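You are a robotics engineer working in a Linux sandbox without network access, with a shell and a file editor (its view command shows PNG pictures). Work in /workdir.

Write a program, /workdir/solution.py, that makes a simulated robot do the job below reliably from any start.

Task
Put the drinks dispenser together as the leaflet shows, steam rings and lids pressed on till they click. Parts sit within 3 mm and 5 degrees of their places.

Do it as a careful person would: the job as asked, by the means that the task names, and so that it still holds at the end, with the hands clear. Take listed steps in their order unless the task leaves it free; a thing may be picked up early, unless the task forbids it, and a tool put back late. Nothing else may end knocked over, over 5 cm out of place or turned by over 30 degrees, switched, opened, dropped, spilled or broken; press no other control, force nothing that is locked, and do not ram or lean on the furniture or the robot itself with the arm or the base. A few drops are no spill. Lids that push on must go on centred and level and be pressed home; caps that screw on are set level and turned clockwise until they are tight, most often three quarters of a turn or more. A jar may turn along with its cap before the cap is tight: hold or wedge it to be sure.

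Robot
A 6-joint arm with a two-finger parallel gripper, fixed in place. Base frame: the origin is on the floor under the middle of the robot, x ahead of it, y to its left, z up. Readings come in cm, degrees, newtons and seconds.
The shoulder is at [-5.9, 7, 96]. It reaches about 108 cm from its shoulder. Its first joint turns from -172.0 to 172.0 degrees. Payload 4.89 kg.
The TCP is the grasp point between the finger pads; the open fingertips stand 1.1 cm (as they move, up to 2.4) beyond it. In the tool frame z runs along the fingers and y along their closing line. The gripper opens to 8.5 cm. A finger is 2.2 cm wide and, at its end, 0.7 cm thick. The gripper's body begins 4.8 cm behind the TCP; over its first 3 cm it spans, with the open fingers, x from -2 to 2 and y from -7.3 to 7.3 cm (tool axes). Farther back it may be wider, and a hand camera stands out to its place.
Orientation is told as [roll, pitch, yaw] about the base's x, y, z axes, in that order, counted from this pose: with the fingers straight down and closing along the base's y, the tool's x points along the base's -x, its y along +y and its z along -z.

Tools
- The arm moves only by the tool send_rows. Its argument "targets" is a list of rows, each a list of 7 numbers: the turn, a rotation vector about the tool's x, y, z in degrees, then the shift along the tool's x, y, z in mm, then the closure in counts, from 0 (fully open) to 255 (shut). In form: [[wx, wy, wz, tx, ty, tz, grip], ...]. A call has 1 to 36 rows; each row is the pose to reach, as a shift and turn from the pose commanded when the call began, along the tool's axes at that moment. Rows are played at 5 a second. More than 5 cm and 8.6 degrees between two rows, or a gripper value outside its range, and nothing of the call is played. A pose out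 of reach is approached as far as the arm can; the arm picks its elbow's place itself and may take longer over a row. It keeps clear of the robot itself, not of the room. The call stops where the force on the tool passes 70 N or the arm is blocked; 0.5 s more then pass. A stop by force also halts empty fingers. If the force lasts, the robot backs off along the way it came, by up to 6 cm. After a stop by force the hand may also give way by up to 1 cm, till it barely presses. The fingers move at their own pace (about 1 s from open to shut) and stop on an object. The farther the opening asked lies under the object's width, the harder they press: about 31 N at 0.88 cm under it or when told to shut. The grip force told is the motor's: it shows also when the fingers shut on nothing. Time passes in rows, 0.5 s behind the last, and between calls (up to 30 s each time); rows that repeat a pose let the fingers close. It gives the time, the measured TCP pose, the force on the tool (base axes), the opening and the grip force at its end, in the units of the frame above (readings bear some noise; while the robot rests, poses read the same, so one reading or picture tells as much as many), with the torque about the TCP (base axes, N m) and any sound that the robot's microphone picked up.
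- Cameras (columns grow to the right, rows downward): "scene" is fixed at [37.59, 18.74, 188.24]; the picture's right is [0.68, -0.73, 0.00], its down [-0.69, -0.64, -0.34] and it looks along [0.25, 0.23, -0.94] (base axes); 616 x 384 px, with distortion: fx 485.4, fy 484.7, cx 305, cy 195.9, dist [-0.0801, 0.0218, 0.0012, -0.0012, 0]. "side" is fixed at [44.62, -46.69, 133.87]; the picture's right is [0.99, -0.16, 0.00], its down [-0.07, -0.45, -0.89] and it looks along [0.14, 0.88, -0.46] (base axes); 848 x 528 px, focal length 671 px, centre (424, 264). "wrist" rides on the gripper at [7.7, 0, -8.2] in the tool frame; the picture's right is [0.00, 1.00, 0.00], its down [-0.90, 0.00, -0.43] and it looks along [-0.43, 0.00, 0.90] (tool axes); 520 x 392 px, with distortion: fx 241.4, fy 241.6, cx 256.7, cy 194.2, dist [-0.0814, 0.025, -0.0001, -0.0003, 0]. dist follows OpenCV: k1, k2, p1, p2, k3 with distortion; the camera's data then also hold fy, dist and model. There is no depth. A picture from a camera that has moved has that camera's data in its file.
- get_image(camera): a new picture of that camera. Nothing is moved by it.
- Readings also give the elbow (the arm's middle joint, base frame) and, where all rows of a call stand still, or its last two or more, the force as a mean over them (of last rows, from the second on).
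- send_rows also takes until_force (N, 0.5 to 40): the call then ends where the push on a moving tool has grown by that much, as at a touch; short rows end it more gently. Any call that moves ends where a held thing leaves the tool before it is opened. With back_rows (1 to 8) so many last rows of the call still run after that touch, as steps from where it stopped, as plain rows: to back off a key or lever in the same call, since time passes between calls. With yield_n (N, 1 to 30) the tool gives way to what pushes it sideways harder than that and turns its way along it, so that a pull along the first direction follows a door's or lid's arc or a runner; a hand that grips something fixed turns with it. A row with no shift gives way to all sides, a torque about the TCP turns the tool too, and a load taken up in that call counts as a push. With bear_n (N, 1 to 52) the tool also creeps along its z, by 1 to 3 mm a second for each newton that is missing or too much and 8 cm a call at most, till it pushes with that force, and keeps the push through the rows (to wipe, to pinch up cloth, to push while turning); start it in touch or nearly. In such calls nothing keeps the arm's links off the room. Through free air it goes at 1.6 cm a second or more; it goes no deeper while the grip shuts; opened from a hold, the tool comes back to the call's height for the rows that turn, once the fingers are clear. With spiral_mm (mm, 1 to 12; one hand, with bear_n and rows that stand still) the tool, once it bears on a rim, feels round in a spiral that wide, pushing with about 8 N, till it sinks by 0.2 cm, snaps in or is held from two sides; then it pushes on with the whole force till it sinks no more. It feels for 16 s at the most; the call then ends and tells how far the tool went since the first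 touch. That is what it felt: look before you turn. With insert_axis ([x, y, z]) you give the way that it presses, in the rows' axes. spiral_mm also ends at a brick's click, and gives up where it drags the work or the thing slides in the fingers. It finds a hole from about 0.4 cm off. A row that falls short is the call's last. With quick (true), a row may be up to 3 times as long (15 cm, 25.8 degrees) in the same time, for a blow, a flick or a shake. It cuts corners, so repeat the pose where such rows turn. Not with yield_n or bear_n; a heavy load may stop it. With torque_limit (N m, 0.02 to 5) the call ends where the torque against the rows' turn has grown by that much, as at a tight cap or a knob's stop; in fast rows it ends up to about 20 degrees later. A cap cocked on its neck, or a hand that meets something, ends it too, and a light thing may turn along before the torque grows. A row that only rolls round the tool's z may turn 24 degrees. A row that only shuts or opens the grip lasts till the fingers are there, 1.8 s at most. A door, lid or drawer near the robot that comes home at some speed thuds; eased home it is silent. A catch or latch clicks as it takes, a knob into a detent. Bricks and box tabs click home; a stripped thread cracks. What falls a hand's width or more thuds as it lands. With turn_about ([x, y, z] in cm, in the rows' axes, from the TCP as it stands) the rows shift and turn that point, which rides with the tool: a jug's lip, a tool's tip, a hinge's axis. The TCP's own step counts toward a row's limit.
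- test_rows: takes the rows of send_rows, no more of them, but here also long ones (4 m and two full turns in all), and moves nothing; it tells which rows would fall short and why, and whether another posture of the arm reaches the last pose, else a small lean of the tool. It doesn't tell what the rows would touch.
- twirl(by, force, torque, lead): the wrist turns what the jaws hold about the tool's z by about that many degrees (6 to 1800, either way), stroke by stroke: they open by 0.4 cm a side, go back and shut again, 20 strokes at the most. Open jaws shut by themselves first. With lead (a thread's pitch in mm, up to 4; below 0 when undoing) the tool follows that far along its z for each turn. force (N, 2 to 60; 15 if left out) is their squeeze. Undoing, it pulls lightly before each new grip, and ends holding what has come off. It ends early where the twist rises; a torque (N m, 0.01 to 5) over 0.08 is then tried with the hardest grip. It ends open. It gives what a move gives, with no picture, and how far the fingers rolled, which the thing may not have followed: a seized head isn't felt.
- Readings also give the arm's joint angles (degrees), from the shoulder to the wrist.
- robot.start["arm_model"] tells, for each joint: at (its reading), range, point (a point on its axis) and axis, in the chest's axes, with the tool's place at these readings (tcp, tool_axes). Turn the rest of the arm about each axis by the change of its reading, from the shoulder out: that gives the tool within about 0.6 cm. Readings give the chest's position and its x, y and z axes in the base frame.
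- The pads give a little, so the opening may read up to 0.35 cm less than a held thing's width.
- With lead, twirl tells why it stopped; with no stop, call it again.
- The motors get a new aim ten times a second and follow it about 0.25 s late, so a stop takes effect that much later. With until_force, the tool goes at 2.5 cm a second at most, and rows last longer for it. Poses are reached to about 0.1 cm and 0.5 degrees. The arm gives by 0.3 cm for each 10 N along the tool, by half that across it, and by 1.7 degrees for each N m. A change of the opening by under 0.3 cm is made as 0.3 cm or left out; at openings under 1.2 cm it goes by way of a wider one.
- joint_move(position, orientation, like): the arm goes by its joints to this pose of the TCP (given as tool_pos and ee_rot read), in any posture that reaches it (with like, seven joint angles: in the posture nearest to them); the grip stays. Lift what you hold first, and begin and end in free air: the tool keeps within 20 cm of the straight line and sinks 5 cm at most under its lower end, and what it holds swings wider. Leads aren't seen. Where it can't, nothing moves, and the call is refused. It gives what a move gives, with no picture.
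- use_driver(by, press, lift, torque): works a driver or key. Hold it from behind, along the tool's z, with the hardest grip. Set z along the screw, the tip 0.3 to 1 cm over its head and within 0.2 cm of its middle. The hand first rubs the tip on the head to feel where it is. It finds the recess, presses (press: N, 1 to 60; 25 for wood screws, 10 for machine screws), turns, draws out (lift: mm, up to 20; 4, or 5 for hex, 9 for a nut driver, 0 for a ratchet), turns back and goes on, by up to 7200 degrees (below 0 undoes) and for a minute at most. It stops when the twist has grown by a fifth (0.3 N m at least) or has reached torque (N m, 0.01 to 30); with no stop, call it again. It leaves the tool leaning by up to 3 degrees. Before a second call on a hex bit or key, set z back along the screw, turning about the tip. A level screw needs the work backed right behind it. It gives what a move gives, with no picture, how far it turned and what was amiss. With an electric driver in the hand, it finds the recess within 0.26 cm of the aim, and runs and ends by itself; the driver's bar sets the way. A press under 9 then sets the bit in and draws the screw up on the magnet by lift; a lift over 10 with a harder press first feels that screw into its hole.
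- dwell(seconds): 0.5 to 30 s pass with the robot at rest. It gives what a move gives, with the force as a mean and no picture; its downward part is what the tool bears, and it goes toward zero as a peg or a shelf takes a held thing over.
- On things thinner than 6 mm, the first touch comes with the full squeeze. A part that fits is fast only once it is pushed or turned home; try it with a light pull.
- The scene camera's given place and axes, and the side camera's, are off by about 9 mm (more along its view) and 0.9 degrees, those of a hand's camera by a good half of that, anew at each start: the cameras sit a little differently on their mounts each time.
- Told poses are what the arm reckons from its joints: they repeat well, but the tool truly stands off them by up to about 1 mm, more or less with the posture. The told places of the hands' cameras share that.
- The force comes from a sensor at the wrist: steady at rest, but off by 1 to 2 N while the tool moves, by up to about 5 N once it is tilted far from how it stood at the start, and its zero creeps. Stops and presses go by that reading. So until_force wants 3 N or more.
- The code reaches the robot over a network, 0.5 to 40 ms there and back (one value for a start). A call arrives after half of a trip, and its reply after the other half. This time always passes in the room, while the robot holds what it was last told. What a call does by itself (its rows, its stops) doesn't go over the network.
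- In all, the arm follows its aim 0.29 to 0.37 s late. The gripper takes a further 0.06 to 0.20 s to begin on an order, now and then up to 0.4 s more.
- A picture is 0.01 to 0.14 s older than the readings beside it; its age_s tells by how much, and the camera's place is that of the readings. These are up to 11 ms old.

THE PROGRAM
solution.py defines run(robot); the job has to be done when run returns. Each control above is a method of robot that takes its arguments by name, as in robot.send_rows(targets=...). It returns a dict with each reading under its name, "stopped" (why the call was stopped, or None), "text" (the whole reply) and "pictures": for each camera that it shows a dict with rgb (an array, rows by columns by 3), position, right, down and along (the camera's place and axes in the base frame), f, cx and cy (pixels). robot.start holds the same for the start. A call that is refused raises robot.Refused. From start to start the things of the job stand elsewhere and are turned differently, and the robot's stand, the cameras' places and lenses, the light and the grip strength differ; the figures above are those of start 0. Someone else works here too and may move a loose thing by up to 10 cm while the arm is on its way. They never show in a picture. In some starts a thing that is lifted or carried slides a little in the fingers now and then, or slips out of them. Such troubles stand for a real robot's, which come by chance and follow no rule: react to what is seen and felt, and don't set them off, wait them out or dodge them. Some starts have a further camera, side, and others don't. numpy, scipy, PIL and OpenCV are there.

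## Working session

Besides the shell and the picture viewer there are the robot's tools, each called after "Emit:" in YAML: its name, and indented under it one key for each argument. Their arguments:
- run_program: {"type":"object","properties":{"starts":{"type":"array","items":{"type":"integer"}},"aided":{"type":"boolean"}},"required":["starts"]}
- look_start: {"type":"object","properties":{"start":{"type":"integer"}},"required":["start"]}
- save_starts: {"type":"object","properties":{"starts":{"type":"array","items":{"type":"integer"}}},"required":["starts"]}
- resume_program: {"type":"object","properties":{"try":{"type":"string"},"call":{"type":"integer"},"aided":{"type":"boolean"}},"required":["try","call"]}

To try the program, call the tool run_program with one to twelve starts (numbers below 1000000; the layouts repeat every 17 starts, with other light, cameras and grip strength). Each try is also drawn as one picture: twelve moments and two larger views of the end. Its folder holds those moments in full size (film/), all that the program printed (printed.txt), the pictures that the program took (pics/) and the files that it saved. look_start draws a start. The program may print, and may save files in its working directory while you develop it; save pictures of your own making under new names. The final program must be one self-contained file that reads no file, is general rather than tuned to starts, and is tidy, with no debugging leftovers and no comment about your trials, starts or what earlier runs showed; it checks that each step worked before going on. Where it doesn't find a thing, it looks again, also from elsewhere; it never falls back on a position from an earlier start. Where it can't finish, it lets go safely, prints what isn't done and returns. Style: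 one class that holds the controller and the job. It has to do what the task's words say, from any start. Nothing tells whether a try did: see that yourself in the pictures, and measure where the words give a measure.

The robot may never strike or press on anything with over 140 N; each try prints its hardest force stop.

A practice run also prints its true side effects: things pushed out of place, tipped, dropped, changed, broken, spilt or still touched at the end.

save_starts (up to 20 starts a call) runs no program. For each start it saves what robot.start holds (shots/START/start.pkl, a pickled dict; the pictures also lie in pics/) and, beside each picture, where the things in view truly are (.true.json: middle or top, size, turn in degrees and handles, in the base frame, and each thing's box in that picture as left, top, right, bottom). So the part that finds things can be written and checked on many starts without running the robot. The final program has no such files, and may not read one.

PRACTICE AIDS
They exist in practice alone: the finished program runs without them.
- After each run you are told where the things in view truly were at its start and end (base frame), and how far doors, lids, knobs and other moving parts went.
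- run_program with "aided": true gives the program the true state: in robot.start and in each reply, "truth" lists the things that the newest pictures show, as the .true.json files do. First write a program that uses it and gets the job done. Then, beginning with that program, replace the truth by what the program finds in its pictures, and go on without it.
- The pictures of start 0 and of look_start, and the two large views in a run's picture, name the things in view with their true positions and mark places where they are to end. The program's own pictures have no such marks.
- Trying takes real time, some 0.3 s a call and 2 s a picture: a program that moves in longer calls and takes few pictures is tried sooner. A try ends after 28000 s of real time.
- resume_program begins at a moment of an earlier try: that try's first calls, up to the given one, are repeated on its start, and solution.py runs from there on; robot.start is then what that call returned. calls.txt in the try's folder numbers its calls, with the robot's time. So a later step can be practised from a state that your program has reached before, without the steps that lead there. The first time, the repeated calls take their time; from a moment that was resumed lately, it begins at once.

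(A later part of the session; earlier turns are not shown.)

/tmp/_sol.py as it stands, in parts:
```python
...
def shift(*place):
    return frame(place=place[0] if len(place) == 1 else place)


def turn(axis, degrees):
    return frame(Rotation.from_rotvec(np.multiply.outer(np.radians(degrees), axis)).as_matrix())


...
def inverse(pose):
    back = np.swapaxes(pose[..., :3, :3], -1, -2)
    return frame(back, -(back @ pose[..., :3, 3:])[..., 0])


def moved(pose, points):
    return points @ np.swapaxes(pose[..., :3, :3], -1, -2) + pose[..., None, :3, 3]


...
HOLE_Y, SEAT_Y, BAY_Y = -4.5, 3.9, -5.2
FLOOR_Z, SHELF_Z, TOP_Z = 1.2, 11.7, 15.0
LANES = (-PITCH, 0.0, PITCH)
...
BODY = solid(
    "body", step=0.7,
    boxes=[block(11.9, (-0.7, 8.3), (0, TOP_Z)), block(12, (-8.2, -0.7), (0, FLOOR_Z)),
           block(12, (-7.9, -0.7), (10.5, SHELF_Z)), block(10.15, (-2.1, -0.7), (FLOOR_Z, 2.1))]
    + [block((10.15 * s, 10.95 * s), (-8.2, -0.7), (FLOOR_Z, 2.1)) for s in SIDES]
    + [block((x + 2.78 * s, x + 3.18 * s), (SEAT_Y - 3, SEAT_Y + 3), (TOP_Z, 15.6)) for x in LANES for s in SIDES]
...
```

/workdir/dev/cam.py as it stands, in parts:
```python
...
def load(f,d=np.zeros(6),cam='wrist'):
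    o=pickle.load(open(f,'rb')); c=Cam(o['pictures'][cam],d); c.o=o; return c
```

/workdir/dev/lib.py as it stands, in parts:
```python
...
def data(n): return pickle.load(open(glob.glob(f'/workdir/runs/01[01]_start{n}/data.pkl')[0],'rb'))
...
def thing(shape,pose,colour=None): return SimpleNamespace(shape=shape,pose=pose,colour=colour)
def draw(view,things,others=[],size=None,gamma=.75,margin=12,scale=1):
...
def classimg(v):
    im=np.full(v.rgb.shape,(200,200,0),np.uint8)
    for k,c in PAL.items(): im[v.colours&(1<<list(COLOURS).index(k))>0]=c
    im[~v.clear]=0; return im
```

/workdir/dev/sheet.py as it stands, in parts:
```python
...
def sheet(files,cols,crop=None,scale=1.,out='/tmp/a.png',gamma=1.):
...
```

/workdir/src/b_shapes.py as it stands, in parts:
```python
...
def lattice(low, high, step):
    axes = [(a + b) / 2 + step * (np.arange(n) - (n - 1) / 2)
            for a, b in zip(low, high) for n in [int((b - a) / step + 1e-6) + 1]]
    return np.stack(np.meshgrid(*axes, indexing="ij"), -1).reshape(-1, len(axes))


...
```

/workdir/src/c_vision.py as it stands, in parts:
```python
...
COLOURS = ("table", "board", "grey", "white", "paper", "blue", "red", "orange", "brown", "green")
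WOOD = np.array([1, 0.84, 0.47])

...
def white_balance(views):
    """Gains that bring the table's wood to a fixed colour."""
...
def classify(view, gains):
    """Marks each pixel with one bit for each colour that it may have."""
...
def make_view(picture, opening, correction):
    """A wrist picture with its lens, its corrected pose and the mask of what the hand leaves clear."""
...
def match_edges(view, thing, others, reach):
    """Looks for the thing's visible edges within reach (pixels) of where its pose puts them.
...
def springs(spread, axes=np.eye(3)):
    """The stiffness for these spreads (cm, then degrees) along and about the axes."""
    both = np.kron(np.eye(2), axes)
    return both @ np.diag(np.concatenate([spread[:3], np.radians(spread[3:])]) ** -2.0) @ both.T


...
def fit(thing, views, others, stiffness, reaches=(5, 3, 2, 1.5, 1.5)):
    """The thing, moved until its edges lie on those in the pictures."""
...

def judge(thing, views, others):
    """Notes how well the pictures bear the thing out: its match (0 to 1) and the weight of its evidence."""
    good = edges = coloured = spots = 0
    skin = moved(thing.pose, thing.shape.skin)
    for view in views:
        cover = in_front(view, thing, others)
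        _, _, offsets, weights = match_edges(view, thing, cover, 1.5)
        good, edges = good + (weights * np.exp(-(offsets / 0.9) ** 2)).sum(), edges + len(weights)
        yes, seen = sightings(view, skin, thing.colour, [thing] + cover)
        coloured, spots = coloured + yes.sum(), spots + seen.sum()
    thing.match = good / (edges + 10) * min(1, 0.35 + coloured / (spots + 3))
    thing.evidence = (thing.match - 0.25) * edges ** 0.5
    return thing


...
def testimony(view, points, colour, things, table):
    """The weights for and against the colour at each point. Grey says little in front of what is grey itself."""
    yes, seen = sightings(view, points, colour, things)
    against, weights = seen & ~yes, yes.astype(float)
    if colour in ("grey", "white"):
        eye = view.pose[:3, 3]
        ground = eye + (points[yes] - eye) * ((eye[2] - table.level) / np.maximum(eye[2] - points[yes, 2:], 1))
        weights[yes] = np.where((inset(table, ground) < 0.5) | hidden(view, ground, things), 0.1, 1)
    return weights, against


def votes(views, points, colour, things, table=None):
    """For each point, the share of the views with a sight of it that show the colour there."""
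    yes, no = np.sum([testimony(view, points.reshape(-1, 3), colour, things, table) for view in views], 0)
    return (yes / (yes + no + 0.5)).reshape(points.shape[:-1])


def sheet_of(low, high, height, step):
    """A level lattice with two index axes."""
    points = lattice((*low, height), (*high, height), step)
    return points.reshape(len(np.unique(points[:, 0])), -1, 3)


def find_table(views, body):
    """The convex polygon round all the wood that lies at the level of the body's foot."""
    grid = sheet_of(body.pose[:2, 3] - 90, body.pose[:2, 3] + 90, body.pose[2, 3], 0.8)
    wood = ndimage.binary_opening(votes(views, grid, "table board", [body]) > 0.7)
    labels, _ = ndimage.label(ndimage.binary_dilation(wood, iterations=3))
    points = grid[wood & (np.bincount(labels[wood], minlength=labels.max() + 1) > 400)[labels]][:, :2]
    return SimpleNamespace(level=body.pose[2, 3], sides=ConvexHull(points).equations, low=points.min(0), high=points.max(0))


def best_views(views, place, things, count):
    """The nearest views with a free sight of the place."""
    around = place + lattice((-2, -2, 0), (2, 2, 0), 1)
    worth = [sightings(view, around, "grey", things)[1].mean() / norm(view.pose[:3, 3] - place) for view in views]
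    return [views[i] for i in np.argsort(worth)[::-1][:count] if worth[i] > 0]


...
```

```bash
cd /workdir; cat dev/lib.py dev/t5.py dev/t8.py dev/t11.py dev/collect.py dev/build.py; cat shots/0/pics/000_scene.true.json | head -c 3500
```

```text
import build,pickle,glob,json,time,sys
open('/tmp/_sol.py','w').write(build.source())
exec(compile(build.source(),'/tmp/_sol.py','exec'))
from sheet import sheet
np.set_printoptions(precision=2,suppress=True,linewidth=170)
def data(n): return pickle.load(open(glob.glob(f'/workdir/runs/01[01]_start{n}/data.pkl')[0],'rb'))
def truth(n): return json.load(open(f'/workdir/shots/{n}/pics/000_scene.true.json'))['things']
def thing(shape,pose,colour=None): return SimpleNamespace(shape=shape,pose=pose,colour=colour)
def draw(view,things,others=[],size=None,gamma=.75,margin=12,scale=1):
    pts=[]
    for t in things:
        e=outline(t.shape,moved(inverse(t.pose),view.pose[None,:3,3])[0]); P=moved(t.pose,e[:,0]); u=project(view,P)
        k=pick(view.clear,u)&~hidden(view,P,things+others); pts.append(u[k])
    u=np.concatenate(pts+[np.zeros((0,2))]); im=view.rgb[:,:,::-1].astype(np.uint8).copy()
    if size and len(u):
        lo,hi=u.min(0),u.max(0); ce=(lo+hi)/2; s=size/((hi-lo).max()+margin); A=np.array([[s,0,size/2-s*ce[0]],[0,s,size/2-s*ce[1]]]); wh=(size,size)
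    elif size: return np.zeros((size,size,3),np.uint8)
    else: A=np.array([[scale,0,0],[0,scale,0.]]); wh=(int(520*scale),int(392*scale))
    im=cv2.warpAffine(im,A,wh,flags=cv2.INTER_CUBIC); im=(255*(im/255.)**gamma).astype(np.uint8)
    for p in u@A[:,:2].T+A[:,2]: cv2.circle(im,tuple((p*16).astype(int).tolist()),13,(255,0,255),-1,cv2.LINE_AA,4)
    return im
def pp(T): return np.r_[T[:3,3],Rotation.from_matrix(T[:3,:3]).as_euler('xyz',degrees=True)].round(2)
PAL=dict(table=(150,220,220),board=(60,120,150),grey=(90,90,90),white=(255,255,255),blue=(255,80,0),brown=(140,0,140),red=(0,0,255),orange=(0,150,255),green=(0,200,0))
def classimg(v):
    im=np.full(v.rgb.shape,(200,200,0),np.uint8)
    for k,c in PAL.items(): im[v.colours&(1<<list(COLOURS).index(k))>0]=c
    im[~v.clear]=0; return im
from lib import *
cal=pickle.load(open('cal.pkl','rb'))
def views(n):
    d=data(n); return [make_view(p,8.5,cal[n][1]) for p in d['survey']+d['calib']]
def ortho(n,z,step=.2,V=None):
    V=V or views(n); B=thing(BODY,cal[n][0]); g=[t for t in truth(n) if 'grid' in t['name']][0]
    F=shift(*g['centre'][:2],0)@turn(Z,g['yaw'])
    P=lattice((-95,-25,z),(25,45,z),step); W=moved(F,P); nx=int(120/step+1e-6)+1; S=[]
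    for v in V:
        u=project(v,W); ok=pick(v.clear,u); ok[ok]=~hidden(v,W[ok],[B]); c=cv2.remap(v.rgb,u.astype(np.float32).reshape(nx,-1,2),None,cv2.INTER_LINEAR).reshape(-1,3); c[~ok]=np.nan; S.append(c)
    im=np.nan_to_num(np.nanmedian(S,0)).reshape(nx,-1,3).transpose(1,0,2)[::-1,:,::-1]; return np.ascontiguousarray(im).astype(np.uint8)
if __name__=='__main__':
    import warnings; warnings.simplefilter('ignore')
    sheet([ortho(n,75) for n in (0,2,4,5,6,8,10,11,12,13,15,16)],3)
from t6 import *
def prep(n):
    V=views(n); g=white_balance(V[:12])
    for v in V: classify(v,g)
    return V
ORDER=[(LEAFLET,'paper',1),(CANISTER,'green',1),(CANISTER,'orange',1),(CANISTER,'brown',1),(LID,'green',1),(LID,'orange',1),(LID,'brown',1),(RING,'blue',3),(NOZZLE,'red',3),(PAN,'grey',1),(GRID,'grey',1),(FUNNEL,'white',3),(STIRRER,'white',3),(BOARD,'board',2)]
if __name__=='__main__':
  for n in map(int,sys.argv[1:]):
    V=prep(n); B=thing(BODY,cal[n][0]); z=B.pose[2,3]; t00=time.time(); R=find_table(V,B); known=[B]; TT=true_things(n); line_=''
    for shape,col,cnt in ORDER:
        t0=time.time(); res=search(shape,col,V,known,R,z,R.low,R.high,cnt)
        def tag(r):
            e=[norm(middle(r)-middle(t)) for t in TT if t.shape is shape]; t=angle_between(r.pose[:3,2],Z)
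            return f'{100*r.match:.0f}'+(f't{t:.0f}' if t>8 and shape is not LEAFLET else '')+('!' if e and shape is not RING and min(e)>.6 else '')
        line_+=f' {shape.name.split()[-1][:3]}:'+','.join(map(tag,res[:cnt]))+' MISSING'*(cnt-len(res))
        for r in res[:cnt]:
            if (r.match<.42 and not (shape in (NOZZLE,PAN) and r.match>.34) or tag(r).endswith('!') or shape is LEAFLET and r.match<.7) and r.views:
                im=np.hstack([draw(v,[r],known,230,margin=40) for v in r.views[:2]]); cv2.putText(im,f'{n} {shape.name} {col} {tag(r)}',(3,14),0,.5,(0,255,255),1); cv2.imwrite(f'/tmp/f_{n:02}_{len(glob.glob(f"/tmp/f_{n:02}_*"))}.png',im)
        known+=res
    print(n,f'{time.time()-t00:.0f}s',line_,flush=True)
    pickle.dump([(t.shape.name,t.colour,t.pose) for t in known],open(f'/tmp/known{n}.pkl','wb'))
from t8 import *
SH={s.name:s for s in (BODY,PAN,GRID,NOZZLE,FUNNEL,RING,CANISTER,STIRRER,LID,LEAFLET,BOARD)}
def known_of(n): return [thing(SH[a],p,c) for a,c,p in pickle.load(open(f'/tmp/known{n}.pkl','rb'))]
if __name__=='__main__':
  S=defaultdict(list)
  for n in range(17):
    V=views(n); g=white_balance(V[:12]); K=known_of(n)
    for v in V: classify(v,g)
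    for t in K:
        if t.shape in (BODY,LEAFLET): continue
        if t.shape is LID and t.colour=='brown':
            R=find_table(V,K[0]); r=search(LID,'brown orange',V,[k for k in K if k is not t and k.shape in (BODY,CANISTER,LID)],R,74,R.low,R.high,1)[0]; print(n,round(r.match,2),end='; '); t=r
            if r.match<.4: continue
        elif judge(t,V[:12],[k for k in K if k is not t]).match<.38: continue
        for v in V:
            P=moved(t.pose,t.shape.skin); u=project(v,P); k=pick(v.clear,u); k[k]=~hidden(v,P[k],K)
            if k.sum()<20: continue
            m=np.zeros(v.clear.shape,np.uint8)
            for pc in t.shape.pieces: cv2.fillConvexPoly(m,cv2.convexHull(project(v,moved(t.pose,pc)).astype(np.int32)),1)
            k&=pick(cv2.erode(m,np.ones((5,5))),u)>0
            S[t.shape.name+' '+t.colour].append(pick(v.light,u[k])*g)
  print()
  for name,c in S.items():
    c=np.concatenate(c).astype(np.float32); q=[5,25,50,75,95]; print(f'{name:18}',*[np.percentile(h,q).round(0 if i==0 else 2) for i,h in enumerate(hues(c[None]))])
  im=np.zeros((500,1400,3),np.uint8)
  for name,col in (('canister orange',(0,140,255)),('canister brown',(255,0,255)),('lid orange',(0,255,255)),('lid brown orange',(255,200,100)),('nozzle red',(0,0,255))):
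    h,s,v,c=[x[0] for x in hues(some(np.concatenate(S[name]),3000)[None])]
    for x,y in zip((h+10)*14,490-np.log(c/.005)*85): cv2.circle(im,(int(x),int(y)),1,col,-1)
    for x,y in zip(720+s*650,490-np.log(c/.005)*85): cv2.circle(im,(int(x),int(y)),1,col,-1)
  for h in range(-10,40,5): cv2.putText(im,str(h),((h+10)*14,495),0,.4,(255,255,255))
  for s in np.arange(0,1.01,.1): cv2.putText(im,f'{s:.1f}',(int(720+s*650),495),0,.4,(255,255,255))
  for c in (.01,.02,.05,.1,.2,.3,.5,1): cv2.putText(im,str(c),(690,int(490-np.log(c/.005)*85)),0,.4,(255,255,255))
  cv2.imwrite('/tmp/a.png',im)
"""Assembles the drinks dispenser in the leaflet's order.

Lengths are in cm, poses are 4 x 4 matrices in the robot's base frame. Every thing has a small solid model.
The models are fitted to the edges in the wrist camera's pictures, and they also serve to choose grips and paths
that touch nothing.
"""
from itertools import product
from types import SimpleNamespace

import cv2
import numpy as np
from scipy import ndimage
from scipy.spatial.transform import Rotation

X, Y, Z = np.eye(3)


# ---------------------------------------------------------------- poses

def norm(v):
    return np.linalg.norm(v, axis=-1)


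def unit(v):
    return v / np.maximum(norm(v), 1e-9)[..., None]


def frame(rotation=np.eye(3), place=(0, 0, 0)):
    rotation, place = np.asarray(rotation, float), np.asarray(place, float)
    pose = np.zeros(np.broadcast_shapes(rotation.shape[:-2], place.shape[:-1]) + (4, 4))
    pose[..., :3, :3], pose[..., :3, 3], pose[..., 3, 3] = rotation, place, 1
    return pose


def shift(*place):
    return frame(place=place[0] if len(place) == 1 else place)


def turn(axis, degrees):
    return frame(Rotation.from_rotvec(np.multiply.outer(np.radians(degrees), axis)).as_matrix())


def twist(step):
    """The pose for a shift (first three) and a rotation vector (last three)."""
    return frame(Rotation.from_rotvec(step[3:]).as_matrix(), step[:3])


def untwist(pose):
    return np.concatenate([pose[..., :3, 3], Rotation.from_matrix(pose[..., :3, :3]).as_rotvec()], -1)


def inverse(pose):
    back = np.swapaxes(pose[..., :3, :3], -1, -2)
    return frame(back, -(back @ pose[..., :3, 3:])[..., 0])


def moved(pose, points):
    return points @ np.swapaxes(pose[..., :3, :3], -1, -2) + pose[..., None, :3, 3]


def angle_between(a, b):
    return np.degrees(np.arccos(np.clip((a * b).sum(-1), -1, 1)))


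def heading(pose):
    return np.degrees(np.arctan2(pose[1, 0], pose[0, 0]))


def bearing(degrees):
    a = np.radians(degrees)
    return np.stack([np.cos(a), np.sin(a), 0 * a], -1)


def blend(start, end, shares):
    """Poses on the straight way from start to end."""
    swing = Rotation.from_matrix(end[:3, :3] @ start[:3, :3].T).as_rotvec()
    shares = np.asarray(shares, float)[:, None]
    return frame(Rotation.from_rotvec(shares * swing).as_matrix() @ start[:3, :3],
                 start[:3, 3] + shares * (end[:3, 3] - start[:3, 3]))


def gaps(path):
    """Shift and turn (degrees) between the poses of a path."""
    steps = untwist(inverse(path[:-1]) @ path[1:])
    return norm(steps[:, :3]), np.degrees(norm(steps[:, 3:]))


def line(*poses, step=0.5):
    path = [poses[0][None]]
    for start, end in zip(poses, poses[1:]):
        far, swing = gaps(np.array([start, end]))
        count = int(max(far[0] / step, swing[0] / (4 * step))) + 1
        path.append(blend(start, end, np.arange(1, count + 1) / count))
    return np.concatenate(path)


# ---------------------------------------------------------------- the arm and the hand

UPPER_ARM, FOREARM, SIDE_STEP, WRIST_LINK, HAND_LENGTH = 42.5, 39.2, 13.4, 10.0, 24.2
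FULL_STRETCH = 81.4
FULL_OPENING = 8.5
FINGERS_DOWN = np.diag([-1.0, 1.0, -1.0])
CAMERA_MOUNT = frame(np.array([[0, 1, 0], [-0.9031, 0, -0.4294], [-0.4294, 0, 0.9031]]).T, (7.7, 0, -8.2))


def posture(poses, shoulder):
    """For tool poses: base turn, reach and height of the wrist, slope of the wrist link, wrist bend, tool roll."""
    along = poses[..., :3, 2]
    wrist = poses[..., :3, 3] - HAND_LENGTH * along - shoulder
    base = np.arctan2(wrist[..., 1], wrist[..., 0]) - np.arcsin(SIDE_STEP / np.maximum(norm(wrist[..., :2]), 14))
    out, across = bearing(np.degrees(base)), bearing(np.degrees(base) + 90)
    link = unit(np.cross(along, across))
    inner = wrist - WRIST_LINK * link
    return np.stack([base, (inner * out).sum(-1), inner[..., 2], np.arctan2(link[..., 2], (link * out).sum(-1)),
                     np.radians(angle_between(along, across)),
                     np.arctan2((poses[..., :3, 1] * link).sum(-1), -(poses[..., :3, 0] * link).sum(-1))], -1)


def arm_frames(q, shoulder):
    """For postures: the tool pose and the points elbow, forearm's end, wrist, hand's root."""
    base, reach, height, slope, bend, roll = (q[..., i, None] for i in range(6))
    out, across = bearing(np.degrees(q[..., 0])), bearing(np.degrees(q[..., 0]) + 90)
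    link = np.cos(slope) * out + np.sin(slope) * Z
    along = np.cos(bend) * across + np.sin(bend) * np.cross(across, link)
    tool_x = np.sin(roll) * np.cross(link, along) - np.cos(roll) * link
    inner = shoulder + reach * out + height * Z
    root = inner + SIDE_STEP * across + WRIST_LINK * link
    span = np.hypot(reach, height)
    lean = np.arctan2(height, reach) + np.arccos(np.clip(
        (UPPER_ARM ** 2 + span ** 2 - FOREARM ** 2) / (2 * UPPER_ARM * span), -1, 1))
    elbow = shoulder + UPPER_ARM * (np.cos(lean) * out + np.sin(lean) * Z)
    pose = frame(np.stack([tool_x, np.cross(along, tool_x), along], -1), root + HAND_LENGTH * along)
    return pose, elbow, inner, inner + SIDE_STEP * across, root


def stretch(q):
    return np.hypot(q[..., 1], q[..., 2])


def reachable(q):
    return ((stretch(q) < FULL_STRETCH) & (q[..., 1] > 22) & (abs(q[..., 0]) < np.radians(165))
            & (abs(q[..., 3]) < np.radians(80)) & (abs(q[..., 4] - np.pi / 2) < np.radians(72))
            & (abs(q[..., 5]) < np.radians(170)))


def fingertip(opening):
    """How far the fingertips stand beyond the TCP."""
    return np.sqrt(5.714 ** 2 - (opening / 2 - 0.49) ** 2) - 3.203
import pickle
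class J:
    def __init__(s,robot):
        s.robot=robot; s.note(robot.start); s.grip=0
        s.shoulder=np.array(robot.start['chest position'])+robot.start['arm_model']['point'][0]
    def note(s,o):
        s.o=o; s.pose=frame(Rotation.from_euler('xyz',o['ee_rot'],degrees=True).as_matrix()@FINGERS_DOWN,o['tool_pos'])
    def go(s,T):
        a,b=posture(s.pose,s.shoulder),posture(T,s.shoulder)
        if not reachable(b): return False
        P=arm_frames(a+np.linspace(0,1,200)[:,None]*(b-a),s.shoulder)[0]
        d,w=gaps(P); c=np.r_[0,np.cumsum(np.maximum(d/4.6,w/8))]; n=int(c[-1]*1.3)+2
        v=np.minimum(1,np.minimum(np.arange(n)+.7,n-np.arange(n)-.5)/2.); 
        idx=np.minimum(np.searchsorted(c,np.cumsum(v)/v.sum()*c[-1]),199); P=np.concatenate([P[idx],T[None]])
        for i in range(0,len(P),36):
            r=untwist(inverse(s.pose)@P[i:i+36]); s.note(s.robot.send_rows(targets=np.c_[np.degrees(r[:,3:]),r[:,:3]*10,np.zeros(len(r))].tolist()))
        e=untwist(inverse(s.pose)@T)
        if s.o['stopped']: print('off',e.round(2),s.o['stopped'])
        return True
def view(at,d,az,el,off=12):
    h=bearing(az); eye=at+d*(h*np.cos(np.radians(el))+Z*np.sin(np.radians(el)))
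    z=-(h*np.cos(np.radians(el-off))+Z*np.sin(np.radians(el-off))); x=np.cross(Z,-h)
    T=frame(np.array([x,np.cross(z,x),z]).T,eye)@inverse(CAMERA_MOUNT); return twist(untwist(T))
def run(robot):
    j=J(robot); s=robot.start['pictures']['scene']; a=s['position']+s['along']*(76-s['position'][2])/s['along'][2]-j.shoulder
    az=np.degrees(np.arctan2(a[1],a[0])); out=dict(survey=[],calib=[],scene=s)
    offs=np.linspace(-40,40,6)
    for r,O in [(62,offs),(82,offs[::-1])]:
        for o in O:
            if j.go(frame(turn(Z,az+o)[:3,:3]@FINGERS_DOWN,j.shoulder+r*bearing(az+o)+[0,0,9.5])): out['survey'].append(robot.get_image(camera='wrist')['pictures']['wrist'])
    b=np.array([t for t in robot.start['truth'] if 'body' in t['name']][0]['centre']); b[2]=87
    ab=np.degrees(np.arctan2(b[1],b[0]-6))
    for da,el in [(-120,80),(-80,62),(-35,58),(0,85),(35,58),(80,62),(120,80)]:
        for e in (el,el-8,el-16):
            T=view(b,26,ab+180+da,e); T[2,3]=max(T[2,3],104)
            if j.go(T): out['calib'].append(robot.get_image(camera='wrist')['pictures']['wrist']); break
    print(len(out['survey']),len(out['calib'])); pickle.dump(out,open('data.pkl','wb'))
import glob,sys
def source(): return ''.join(open(f).read() for f in sorted(glob.glob('/workdir/src/*.py')))
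if __name__=='__main__':
    extra=''.join(open(f).read() for f in sys.argv[1:])
    open('/workdir/solution.py','w').write(source()+extra)
{"time_s": 0.0, "things": [{"name": "drinks dispenser body", "centre": [66.8, 50.3, 81.9], "size": [24.0, 16.6, 15.8], "yaw": -38.0, "tilt": 0, "foot_top_z": [74.0, 89.8], "box": [232, 125, 349, 229]}, {"name": "drip pan", "centre": [92.5, 33.8, 75.7], "size": [20.0, 10.0, 1.4], "yaw": -45.0, "tilt": 0, "foot_top_z": [75.0, 76.4], "box": [367, 135, 447, 175]}, {"name": "drip grid", "centre": [84.3, 27.0, 75.5], "size": [20.0, 5.6, 1.1], "yaw": -45.0, "tilt": 0, "foot_top_z": [75.0, 76.1], "box": [368, 182, 451, 209]}, {"name": "red nozzle", "centre": [81.2, 39.5, 76.6], "size": [2.8, 2.8, 3.2], "yaw": -45.0, "tilt": 0, "foot_top_z": [75.0, 78.2], "box": [357, 164, 369, 176]}, {"name": "mixing funnel", "centre": [73.1, 28.6, 76.7], "size": [5.2, 5.2, 3.4], "yaw": -45.0, "tilt": 0, "foot_top_z": [75.0, 78.4], "box": [366, 210, 389, 233]}, {"name": "orange canister", "centre": [55.2, 68.6, 78.3], "size": [5.4, 12.8, 6.6], "yaw": -45.0, "tilt": 0, "foot_top_z": [75.0, 81.6], "box": [190, 140, 217, 198]}, {"name": "powder stirrer", "centre": [31.9, 80.8, 76.8], "size": [3.8, 3.8, 5.7], "yaw": -39.0, "tilt": 0, "foot_top_z": [74.0, 79.7], "box": [96, 202, 115, 219]}, {"name": "red nozzle", "centre": [84.9, 35.8, 76.6], "size": [2.8, 2.8, 3.2], "yaw": -45.0, "tilt": 0, "foot_top_z": [75.0, 78.2], "box": [378, 163, 390, 175]}, {"name": "mixing funnel", "centre": [79.5, 22.2, 76.7], "size": [5.2, 5.2, 3.4], "yaw": -45.0, "tilt": 0, "foot_top_z": [75.0, 78.4], "box": [404, 208, 427, 230]}, {"name": "cocoa canister", "centre": [48.8, 75.0, 78.3], "size": [5.4, 12.8, 6.6], "yaw": -45.0, "tilt": 0, "foot_top_z": [75.0, 81.6], "box": [153, 143, 182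, 199]}, {"name": "powder stirrer", "centre": [40.9, 67.0, 77.8], "size": [3.8, 3.8, 5.7], "yaw": -45.0, "tilt": 0, "foot_top_z": [75.0, 80.7], "box": [159, 210, 177, 228]}, {"name": "red nozzle", "centre": [86.9, 7.4, 75.6], "size": [2.8, 2.8, 3.2], "yaw": 99.0, "tilt": 0, "foot_top_z": [74.0, 77.2], "box": [474, 232, 488, 244]}, {"name": "mixing funnel", "centre": [90.6, 11.6, 76.3], "size": [5.2, 5.2, 3.4], "yaw": -129.0, "tilt": 24, "foot_top_z": [73.5, 79.0], "box": [464, 204, 489, 226]}, {"name": "tea canister", "centre": [42.4, 81.3, 78.3], "size": [5.4, 12.8, 6.6], "yaw": -45.0, "tilt": 0, "foot_top_z": [75.0, 81.6], "box": [116, 145, 148, 202]}, {"name": "powder stirrer", "centre": [48.9, 48.3, 76.0], "size": [3.8, 3.8, 5.7], "yaw": -132.0, "tilt": 86, "foot_top_z": [73.1, 78.9], "box": [234, 237, 259, 253]}, {"name": "steam ring", "centre": [68.3, 23.8, 75.7], "size": [5.2, 5.2, 1.4], "yaw": -45.0, "tilt": 0, "foot_top_z": [75.0, 76.4], "box": [369, 240, 391, 263]}]}
```

View /workdir/start0/pics/000_scene.png

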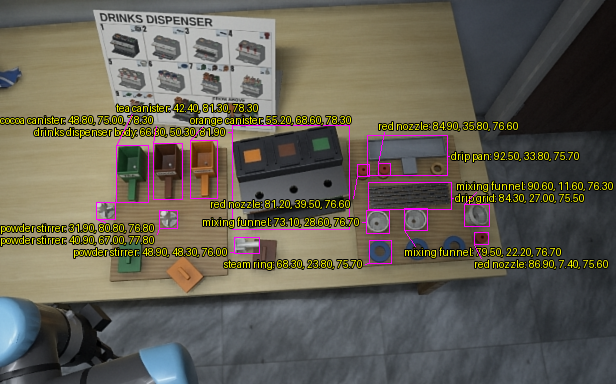

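View /workdir/start0/pics/000_side.png

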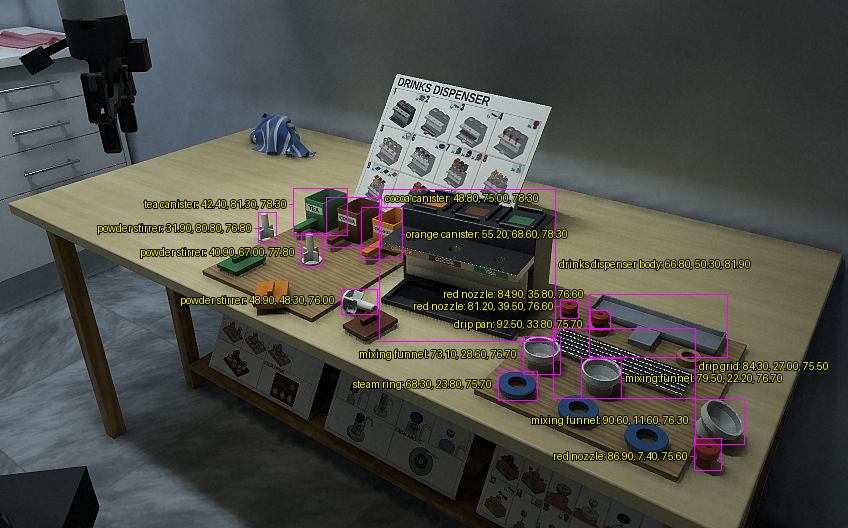

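```bash
cd /workdir/dev; ls /tmp/known*.pkl | wc -l; mkdir -p known; cp /tmp/known*.pkl known/; cat t6.py t12.py all8.sh sheet.py | head -80; python -c "
import pickle
s=pickle.load(open('/workdir/shots/0/start.pkl','rb')); print(s.keys()); print(s['arm_model']); print(s['text'][:1500])"; grep -h -i "sound\|click" -r ../runs/*/printed.txt | head -5
```

```text
17
from t5 import *
from collections import defaultdict
S=defaultdict(list)
KIND={'pan':PAN,'grid':GRID,'nozzle':NOZZLE,'funnel':FUNNEL,'canister':CANISTER,'stirrer':STIRRER,'ring':RING}
def true_things(n):
    out=[]
    for t in truth(n):
        for k,s in KIND.items():
            if k in t['name']:
                T=shift(*t['centre'])@turn(Z,t['yaw'])@shift(-s.middle); x=thing(s,T); x.name=t['name']; x.tilt=t['tilt']; out.append(x)
    return out
if __name__=='__main__':
  for n in range(17):
    V=views(n); B=thing(BODY,cal[n][0]); TT=true_things(n); g=[t for t in TT if t.shape is GRID][0].pose
    px=np.concatenate([v.rgb[::4,::4][v.clear[::4,::4]] for v in V[:12]]); hsv=cv2.cvtColor(px[None]/255,cv2.COLOR_RGB2HSV)[0]
    m=np.median(px[(hsv[:,0]>38)&(hsv[:,0]<75)&(hsv[:,1]>.18)&(hsv[:,2]>.35)],0); gain=np.array([1,.925,.71])/m
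    sets=[(t.name,moved(t.pose,t.shape.skin),t) for t in TT if t.tilt<3]+[('body',moved(B.pose,BODY.skin[(BODY.skin[:,2]>12)|(BODY.skin[:,1]>0)]),B)]
    sets+=[('table',moved(g,lattice((-20,22,-1),(15,32,-1),1.5)),None),('table',moved(g,lattice((-92,-16,-1),(-82,10,-1),1.5)),None),('board',moved(g,lattice((-13,-11,0),(12,-9.5,0),.7)),None),('board',moved(g,lattice((-70,-7,0),(-48,0,0),1)),None)]
    sets+=[('holder',moved(g,along_circle(np.array([7.9,6.6,1.15]),1.3,.3)[:,0]),None)]
    for name,P,t in sets:
        for v in V:
            u=project(v,P); k=pick(v.clear,u); k[k]=~hidden(v,P[k],TT+[B]); S[name].append(pick(v.rgb,u[k])*gain)
  for name,c in S.items():
    c=np.concatenate(c).astype(np.float32); h=cv2.cvtColor(c[None],cv2.COLOR_RGB2HSV)[0]; h[:,0]=(h[:,0]+40)%360-40; q=[10,25,50,75,90]
    print(f'{name:16}',np.percentile(h[:,0],q).round(0),np.percentile(h[:,1],q),np.percentile(h[:,2],q))
from t11 import *
ims=[]
for n in (0,10,5):
    V=prep(n); K=known_of(n); TT=true_things(n); R=find_table(V,K[0])
    for shape in (PAN,GRID):
        t=[t for t in TT if t.shape is shape][0]; t.colour='grey'; others=[k for k in K if k.shape not in (PAN,GRID)]
        W=best_views(V,middle(t),others,6); f=judge(fit(t,W,others,springs((1,1,.6,8,8,20)),(2,2,1.5)),W,others)
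        print(n,shape.name,pp(inverse(t.pose)@f.pose),round(f.match,2),round(f.evidence,1)); ims.append(draw(W[0],[f],others,600))
        for m,p in stances(shape,'grey',W,others,R,middle(t)+[1,1,0],74):
            g=judge(fit(put(t,p),W,others,springs((1,1,.6,8,8,20)),(4,4,3,3,2,2,1.5)),W,others); print('    ',round(m),pp(inverse(t.pose)@p),pp(inverse(t.pose)@g.pose),round(g.match,2),round(g.evidence,1))
sheet([i[130:470] for i in ims],3)
rm -f /tmp/f_*.png
export OMP_NUM_THREADS=1 OPENBLAS_NUM_THREADS=1; (python t8.py 1 2 3 4 5 6 7 8 > /tmp/o1 &  python t8.py 9 10 11 12 13 14 15 16 0 > /tmp/o2; wait); cat /tmp/o1 /tmp/o2
python -c "
import glob,cv2
from sheet import sheet
f=sorted(glob.glob('/tmp/f_*.png')); print(len(f)); sheet([cv2.imread(x) for x in f[:24]],4)"
import sys,cv2,numpy as np,os
def sheet(files,cols,crop=None,scale=1.,out='/tmp/a.png',gamma=1.):
    s=[]
    for f in files:
        i=cv2.imread(f) if isinstance(f,str) else f
        if crop: i=i[crop[1]:crop[3],crop[0]:crop[2]]
        i=cv2.resize(i,None,fx=scale,fy=scale,interpolation=cv2.INTER_CUBIC if scale>1 else cv2.INTER_AREA)
        if gamma!=1: i=(255*(i/255.)**gamma).astype(np.uint8)
        if isinstance(f,str): cv2.putText(i,os.path.basename(f)[:-4],(3,14),0,.5,(0,255,255),1)
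        s.append(i)
    H=max(i.shape[0] for i in s);W=max(i.shape[1] for i in s)
    s=[cv2.copyMakeBorder(i,0,H-i.shape[0],0,W-i.shape[1],cv2.BORDER_CONSTANT) for i in s]
    while len(s)%cols: s.append(s[0]*0)
    cv2.imwrite(out,np.vstack([np.hstack(s[i:i+cols]) for i in range(0,len(s),cols)]))
dict_keys(['stopped', 'text', 't', 'tool_pos', 'ee_rot', 'ft_force', 'moment', 'gripper_width', 'gripper_force', 'joint angles', 'elbow', 'chest position', 'chest axes', 'pictures', 'arm_model'])
{'at': [59.59, -2.99, 0.0, 103.67, 100.67, 90.01, 59.59], 'range': [[-170.0, 170.0], [-95.0, 112.0], [0.0, 0.0], [2.0, 164.0], [-66.0, 273.0], [-170.0, 170.0], [-175.0, 175.0]], 'point': [[6.0, 0.0, 0.0], [-5.9, 6.98, 0.0], [-5.9, 6.98, 0.0], [4.28, -1.56, 42.44], [23.77, 31.67, 35.18], [12.82, 38.09, 35.18], [17.88, 46.72, 25.17]], 'axis': [[0.0, 0.0, 1.0], [-0.8625, 0.5061, 0.0], [0.0, 0.0, 0.0], [-0.8625, 0.5061, 0.0], [0.8625, -0.5061, 0.0], [-0.5061, -0.8625, 0.0002], [0.0, -0.0003, -1.0]], 'slides': [False, False, False, False, False, False, False], 'tcp': [17.88, 46.71, 10.97], 'tool_axes': [[-1.0, 0.0, 0.0], [0.0, 1.0, -0.0003], [0.0, -0.0003, -1.0]]}
t: 0.0
tool_pos: [17.88, 46.72, 106.96]
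ee_rot: [0.0, 0.0, 0.0]
ft_force: [0.0, 0.0, 0.0]
moment: [0.0, 0.0, 0.0]
gripper_width: 8.51
gripper_force: 0.1
joint angles: [59.6, -3.0, 0.0, 103.7, 100.7, 90.0, 59.6]
elbow: [4.3, -1.61, 138.4]
chest position: [-0.01, -0.0, 96.0]
chest axes: [[1.0, 0.0, 0.0], [0.0, 1.0, 0.0], [0.0, 0.0, 1.0]]
```

```bash
cd /workdir; python - <<'E'
p='src/c_vision.py'; s=open(p).read()
s=s.replace('''def find_table(views, body):''','''def find_body(views, low, high):
    """The body, found by the row of coloured patches on its dark top."""
    grid = np.stack([sheet_of(low[:2], high[:2], z, 1.2) for z in np.arange(low[2], high[2], 1.5)])
    green = ndimage.gaussian_filter(votes(views, grid, "green", []), 0.7)
    peaks = (green == ndimage.maximum_filter(green, 3)) & (green > 0.1)
    patches = np.array([(x, SEAT_Y, TOP_Z) for x in LANES])
    dark = np.concatenate([lattice((-11.7, y, z), (11.7, y, z), 3.9) for y, z in
                           ((7.2, TOP_Z), (0.5, TOP_Z), (-3, SHELF_Z), (-7, SHELF_Z))])
    found = []
    for place in grid[peaks][np.argsort(-green[peaks])[:12]]:
        poses = np.concatenate([shift(place) @ turn(Z, np.arange(0, 360, 3)) @ shift(-patch) for patch in patches])
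        merit = (votes(views, moved(poses, patches), " ".join(FLAVOURS), []).mean(1)
                 * votes(views, moved(poses, dark), "grey", []).mean(1) ** 3)
        found += [(merit[i], poses[i]) for i in (merit.argmax(), merit.argmax() // 120 * 120 + (merit.argmax() + 60) % 120)]
    bodies = []
    for _, pose in sorted(found, key=lambda f: -f[0])[:4]:
        for body in (pose, pose @ shift(patches[1]) @ turn(Z, 180) @ shift(-patches[1])):
            body = SimpleNamespace(shape=BODY, colour="grey", pose=body)
            body = fit(body, views, [], springs((3, 3, 3, 0.02, 0.02, 10)), (12, 9, 7, 5, 4, 3))
            bodies.append(judge(body, views, [], 4))
    return max(bodies, key=lambda body: body.match, default=None)


def find_table(views, body):''')
s=s.replace('''WOOD = np''','''FLAVOURS = ("orange", "brown", "green")
WOOD = np''')
s=s.replace('def judge(thing, views, others):','def judge(thing, views, others, reach=1.5):').replace('match_edges(view, thing, cover, 1.5)','match_edges(view, thing, cover, reach)').replace('np.exp(-(offsets / 0.9) ** 2)','np.exp(-(offsets / (0.6 * reach)) ** 2)')
open(p,'w').write(s)
E
cd dev; sed -i "s#/tmp/known{n}.pkl#/workdir/dev/known/known{n}.pkl#" t8.py t11.py; cat > t13.py <<'E'
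from t8 import *
for n in map(int,sys.argv[1:]):
    d=data(n); V=[make_view(p,8.5,np.eye(4)) for p in d['survey']]; g=white_balance(V)
    for v in V: classify(v,g)
    t0=time.time(); b=find_body(V,(-10,-30,78),(110,110,100))
    print(n,pp(inverse(cal[n][0])@b.pose),round(b.match,2),round(time.time()-t0,1),flush=True)
E
export OMP_NUM_THREADS=1 OPENBLAS_NUM_THREADS=1; (python t13.py 1 2 3 4 5 6 7 8 > /tmp/o1 &  python t13.py 9 10 11 12 13 14 15 16 0 > /tmp/o2; wait); cat /tmp/o1 /tmp/o2
```

```text
Traceback (most recent call last):
  File "/workdir/dev/t13.py", line 5, in <module>
    t0=time.time(); b=find_body(V,(-10,-30,78),(110,110,100))
                      ~~~~~~~~~^^^^^^^^^^^^^^^^^^^^^^^^^^^^^^
  File "/tmp/_sol.py", line 608, in find_body
    * votes(views, moved(poses, dark), "grey", []).mean(1) ** 3)
      ~~~~~^^^^^^^^^^^^^^^^^^^^^^^^^^^^^^^^^^^^^^^
  File "/tmp/_sol.py", line 586, in votes
    yes, no = np.sum([testimony(view, points.reshape(-1, 3), colour, things, table) for view in views], 0)
                      ~~~~~~~~~^^^^^^^^^^^^^^^^^^^^^^^^^^^^^^^^^^^^^^^^^^^^^^^^^^^^
  File "/tmp/_sol.py", line 579, in testimony
    ground = eye + (points[yes] - eye) * ((eye[2] - table.level) / np.maximum(eye[2] - points[yes, 2:], 1))
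                                                    ^^^^^^^^^^^
AttributeError: 'NoneType' object has no attribute 'level'
Traceback (most recent call last):
  File "/workdir/dev/t13.py", line 5, in <module>
    t0=time.time(); b=find_body(V,(-10,-30,78),(110,110,100))
                      ~~~~~~~~~^^^^^^^^^^^^^^^^^^^^^^^^^^^^^^
  File "/tmp/_sol.py", line 608, in find_body
    * votes(views, moved(poses, dark), "grey", []).mean(1) ** 3)
      ~~~~~^^^^^^^^^^^^^^^^^^^^^^^^^^^^^^^^^^^^^^^
  File "/tmp/_sol.py", line 586, in votes
    yes, no = np.sum([testimony(view, points.reshape(-1, 3), colour, things, table) for view in views], 0)
                      ~~~~~~~~~^^^^^^^^^^^^^^^^^^^^^^^^^^^^^^^^^^^^^^^^^^^^^^^^^^^^
  File "/tmp/_sol.py", line 579, in testimony
    ground = eye + (points[yes] - eye) * ((eye[2] - table.level) / np.maximum(eye[2] - points[yes, 2:], 1))
                                                    ^^^^^^^^^^^
AttributeError: 'NoneType' object has no attribute 'level'
```

```bash
cd /workdir; python - <<'E'
p='src/c_vision.py'; s=open(p).read()
s=s.replace('''    if colour in ("grey", "white"):
        eye''','''    if table and colour in ("grey", "white"):
        eye''')
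s=s.replace('''        found += [(merit[i], poses[i]) for i in (merit.argmax(), merit.argmax() // 120 * 120 + (merit.argmax() + 60) % 120)]
''','''        found.append((merit.max(), poses[merit.argmax()]))
''').replace('key=lambda f: -f[0])[:4]:','key=lambda f: -f[0])[:3]:')
open(p,'w').write(s)
E
cd dev; export OMP_NUM_THREADS=1 OPENBLAS_NUM_THREADS=1; (python t13.py 1 2 3 4 5 6 7 8 > /tmp/o1 &  python t13.py 9 10 11 12 13 14 15 16 0 > /tmp/o2; wait); cat /tmp/o1 /tmp/o2
```

```text
1 [-0.35 -0.72  0.36  0.02  0.01  0.2 ] 0.65 1.9
2 [-0.71 -0.03 -0.15  0.04 -0.01  0.11] 0.63 1.9
3 [ 0.12 -0.58  1.05  0.03  0.    0.11] 0.69 1.8
4 [-0.2   0.44 -0.11  0.05 -0.03 -0.4 ] 0.67 1.8
5 [-0.21 -0.17 -0.49  0.02 -0.   -0.02] 0.54 1.9
6 [-0.38  0.41 -0.6   0.03 -0.03 -0.21] 0.61 1.9
7 [-0.44  0.11  0.64  0.02  0.02  0.32] 0.8 1.7
8 [ 0.25  0.4  -0.27  0.03  0.   -0.09] 0.67 1.9
9 [ 0.26  0.65  0.78  0.04 -0.   -0.19] 0.5 1.9
10 [ 0.1  -0.71  0.02  0.03  0.01 -0.04] 0.75 1.9
11 [ -32.01   28.58  -11.28   -0.04    0.   -174.45] 0.41 1.6
12 [ 0.3  -0.55  0.89  0.05  0.01 -0.1 ] 0.58 1.7
13 [ 0.07  0.31 -0.08  0.01  0.01 -0.03] 0.76 1.9
14 [ 0.01 -0.64 -0.19  0.03  0.03  0.02] 0.64 2.1
15 [-0.3  -0.93 -1.31  0.04 -0.    0.36] 0.52 1.8
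16 [ 0.24 -0.66  0.62  0.01  0.01 -0.18] 0.76 2.0
0 [-0.58 -0.05 -1.19  0.03  0.    0.27] 0.66 1.9
```

```bash
cd /workdir/dev; cat > t14.py <<'E'
from t8 import *
n=11
d=data(n); V=[make_view(p,8.5,np.eye(4)) for p in d['survey']]; g=white_balance(V)
for v in V: classify(v,g)
B=thing(BODY,cal[n][0],'grey'); patches = np.array([(x, SEAT_Y, TOP_Z) for x in LANES]); P=moved(B.pose,patches)
print(votes(V,P,'green',[]),votes(V,P,'orange brown green',[]),judge(B,V,[],4).match)
W=best_views(V,P[1],[],3)
sheet([draw(v,[B]) for v in W]+[classimg(v) for v in W],3)
E
python t14.py
```

```text
[0.   0.   0.91] [0.89 0.91 0.91] 0.4664343488117334
```

View /tmp/a.png

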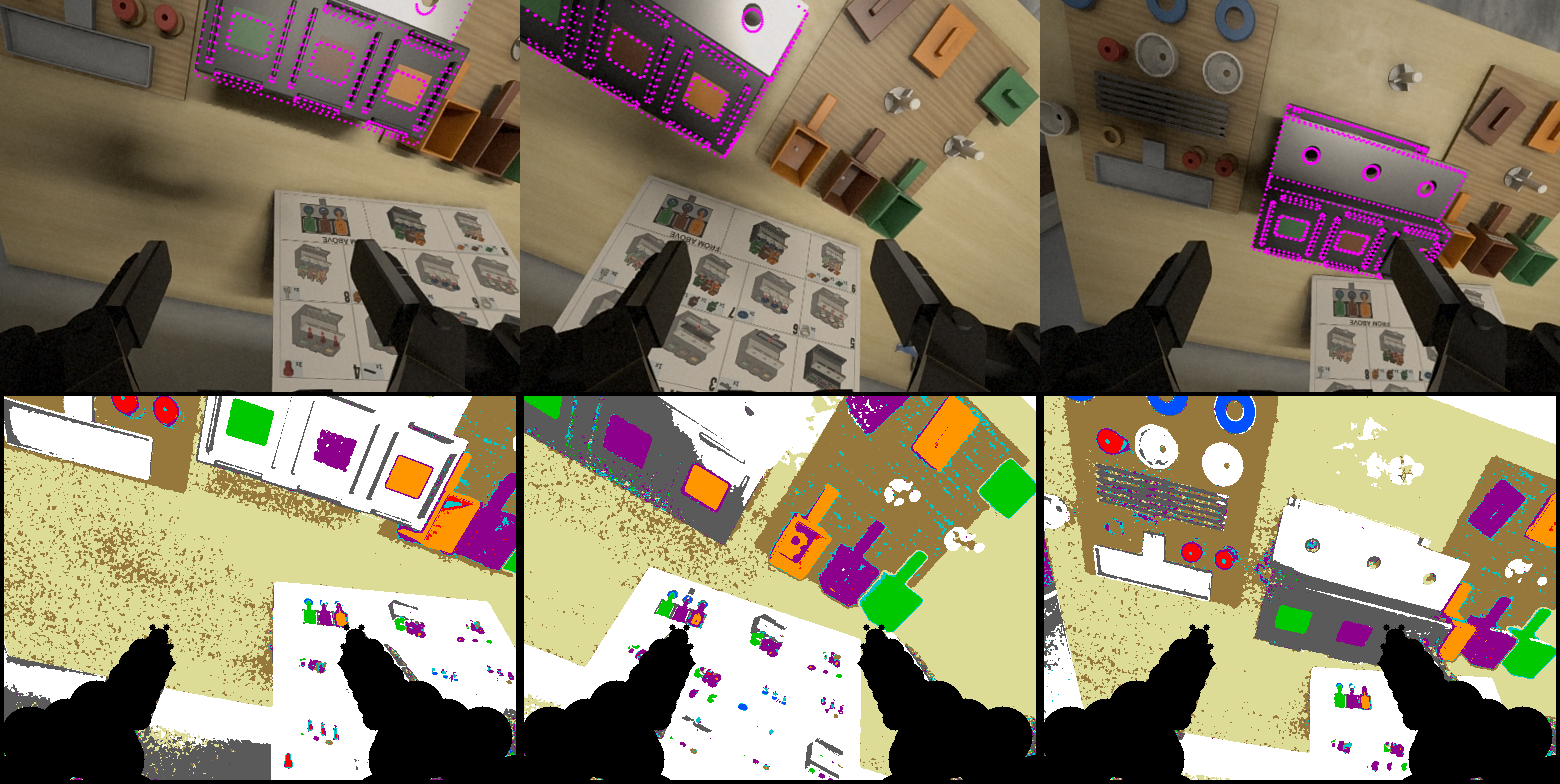

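```bash
cd /workdir/dev; cat >> t14.py <<'E'
views=V; low,high=(-10,-30,78),(110,110,100)
grid = np.stack([sheet_of(low[:2], high[:2], z, 1.2) for z in np.arange(low[2], high[2], 1.5)])
green = ndimage.gaussian_filter(votes(views, grid, "green", []), 0.7)
peaks = (green == ndimage.maximum_filter(green, 3)) & (green > 0.1)
print(P[2]); o=np.argsort(-green[peaks]); print(np.c_[grid[peaks][o],green[peaks][o]][:30])
E
python t14.py
```

```text
[0.   0.   0.91] [0.89 0.91 0.91] 0.4664343488117334
[ 66.62 -36.08  89.01]
[[101.6   -5.6   81.     0.93]
 [ 87.2   13.6   78.     0.9 ]
 [ 98.    -2.    78.     0.78]
 [101.6  -28.4   81.     0.36]
 [ 82.4   -3.2   96.     0.34]
 [ 89.6   -0.8   99.     0.32]
 [ 70.4   -2.    99.     0.3 ]
 [ 81.2   19.6   99.     0.29]
 [ 72.8   16.    96.     0.28]
 [104.   -29.6   78.     0.28]
 [ 63.2  -27.2   99.     0.27]
 [ 72.8    7.6   97.5    0.27]
 [ 75.2  -17.6   99.     0.26]
 [ 75.2    8.8   94.5    0.26]
 [ 84.8   17.2   88.5    0.26]
 [ 88.4  -12.8   99.     0.26]
 [ 77.6    6.4   99.     0.25]
 [ 86.   -10.4   91.5    0.25]
 [ 78.8   -2.    99.     0.25]
 [ 84.8    4.    88.5    0.25]
 [ 93.2   -2.    94.5    0.24]
 [ 83.6    7.6   99.     0.24]
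 [ 92.     5.2   93.     0.24]
 [ 78.8   16.    88.5    0.23]
 [ 88.4   10.    99.     0.22]
 [ 83.6  -10.4   93.     0.22]
 [ 68.    32.8   99.     0.21]
 [ 75.2    2.8   93.     0.21]
 [ 81.2   -9.2   96.     0.2 ]
 [ 83.6  -14.    93.     0.19]]
```

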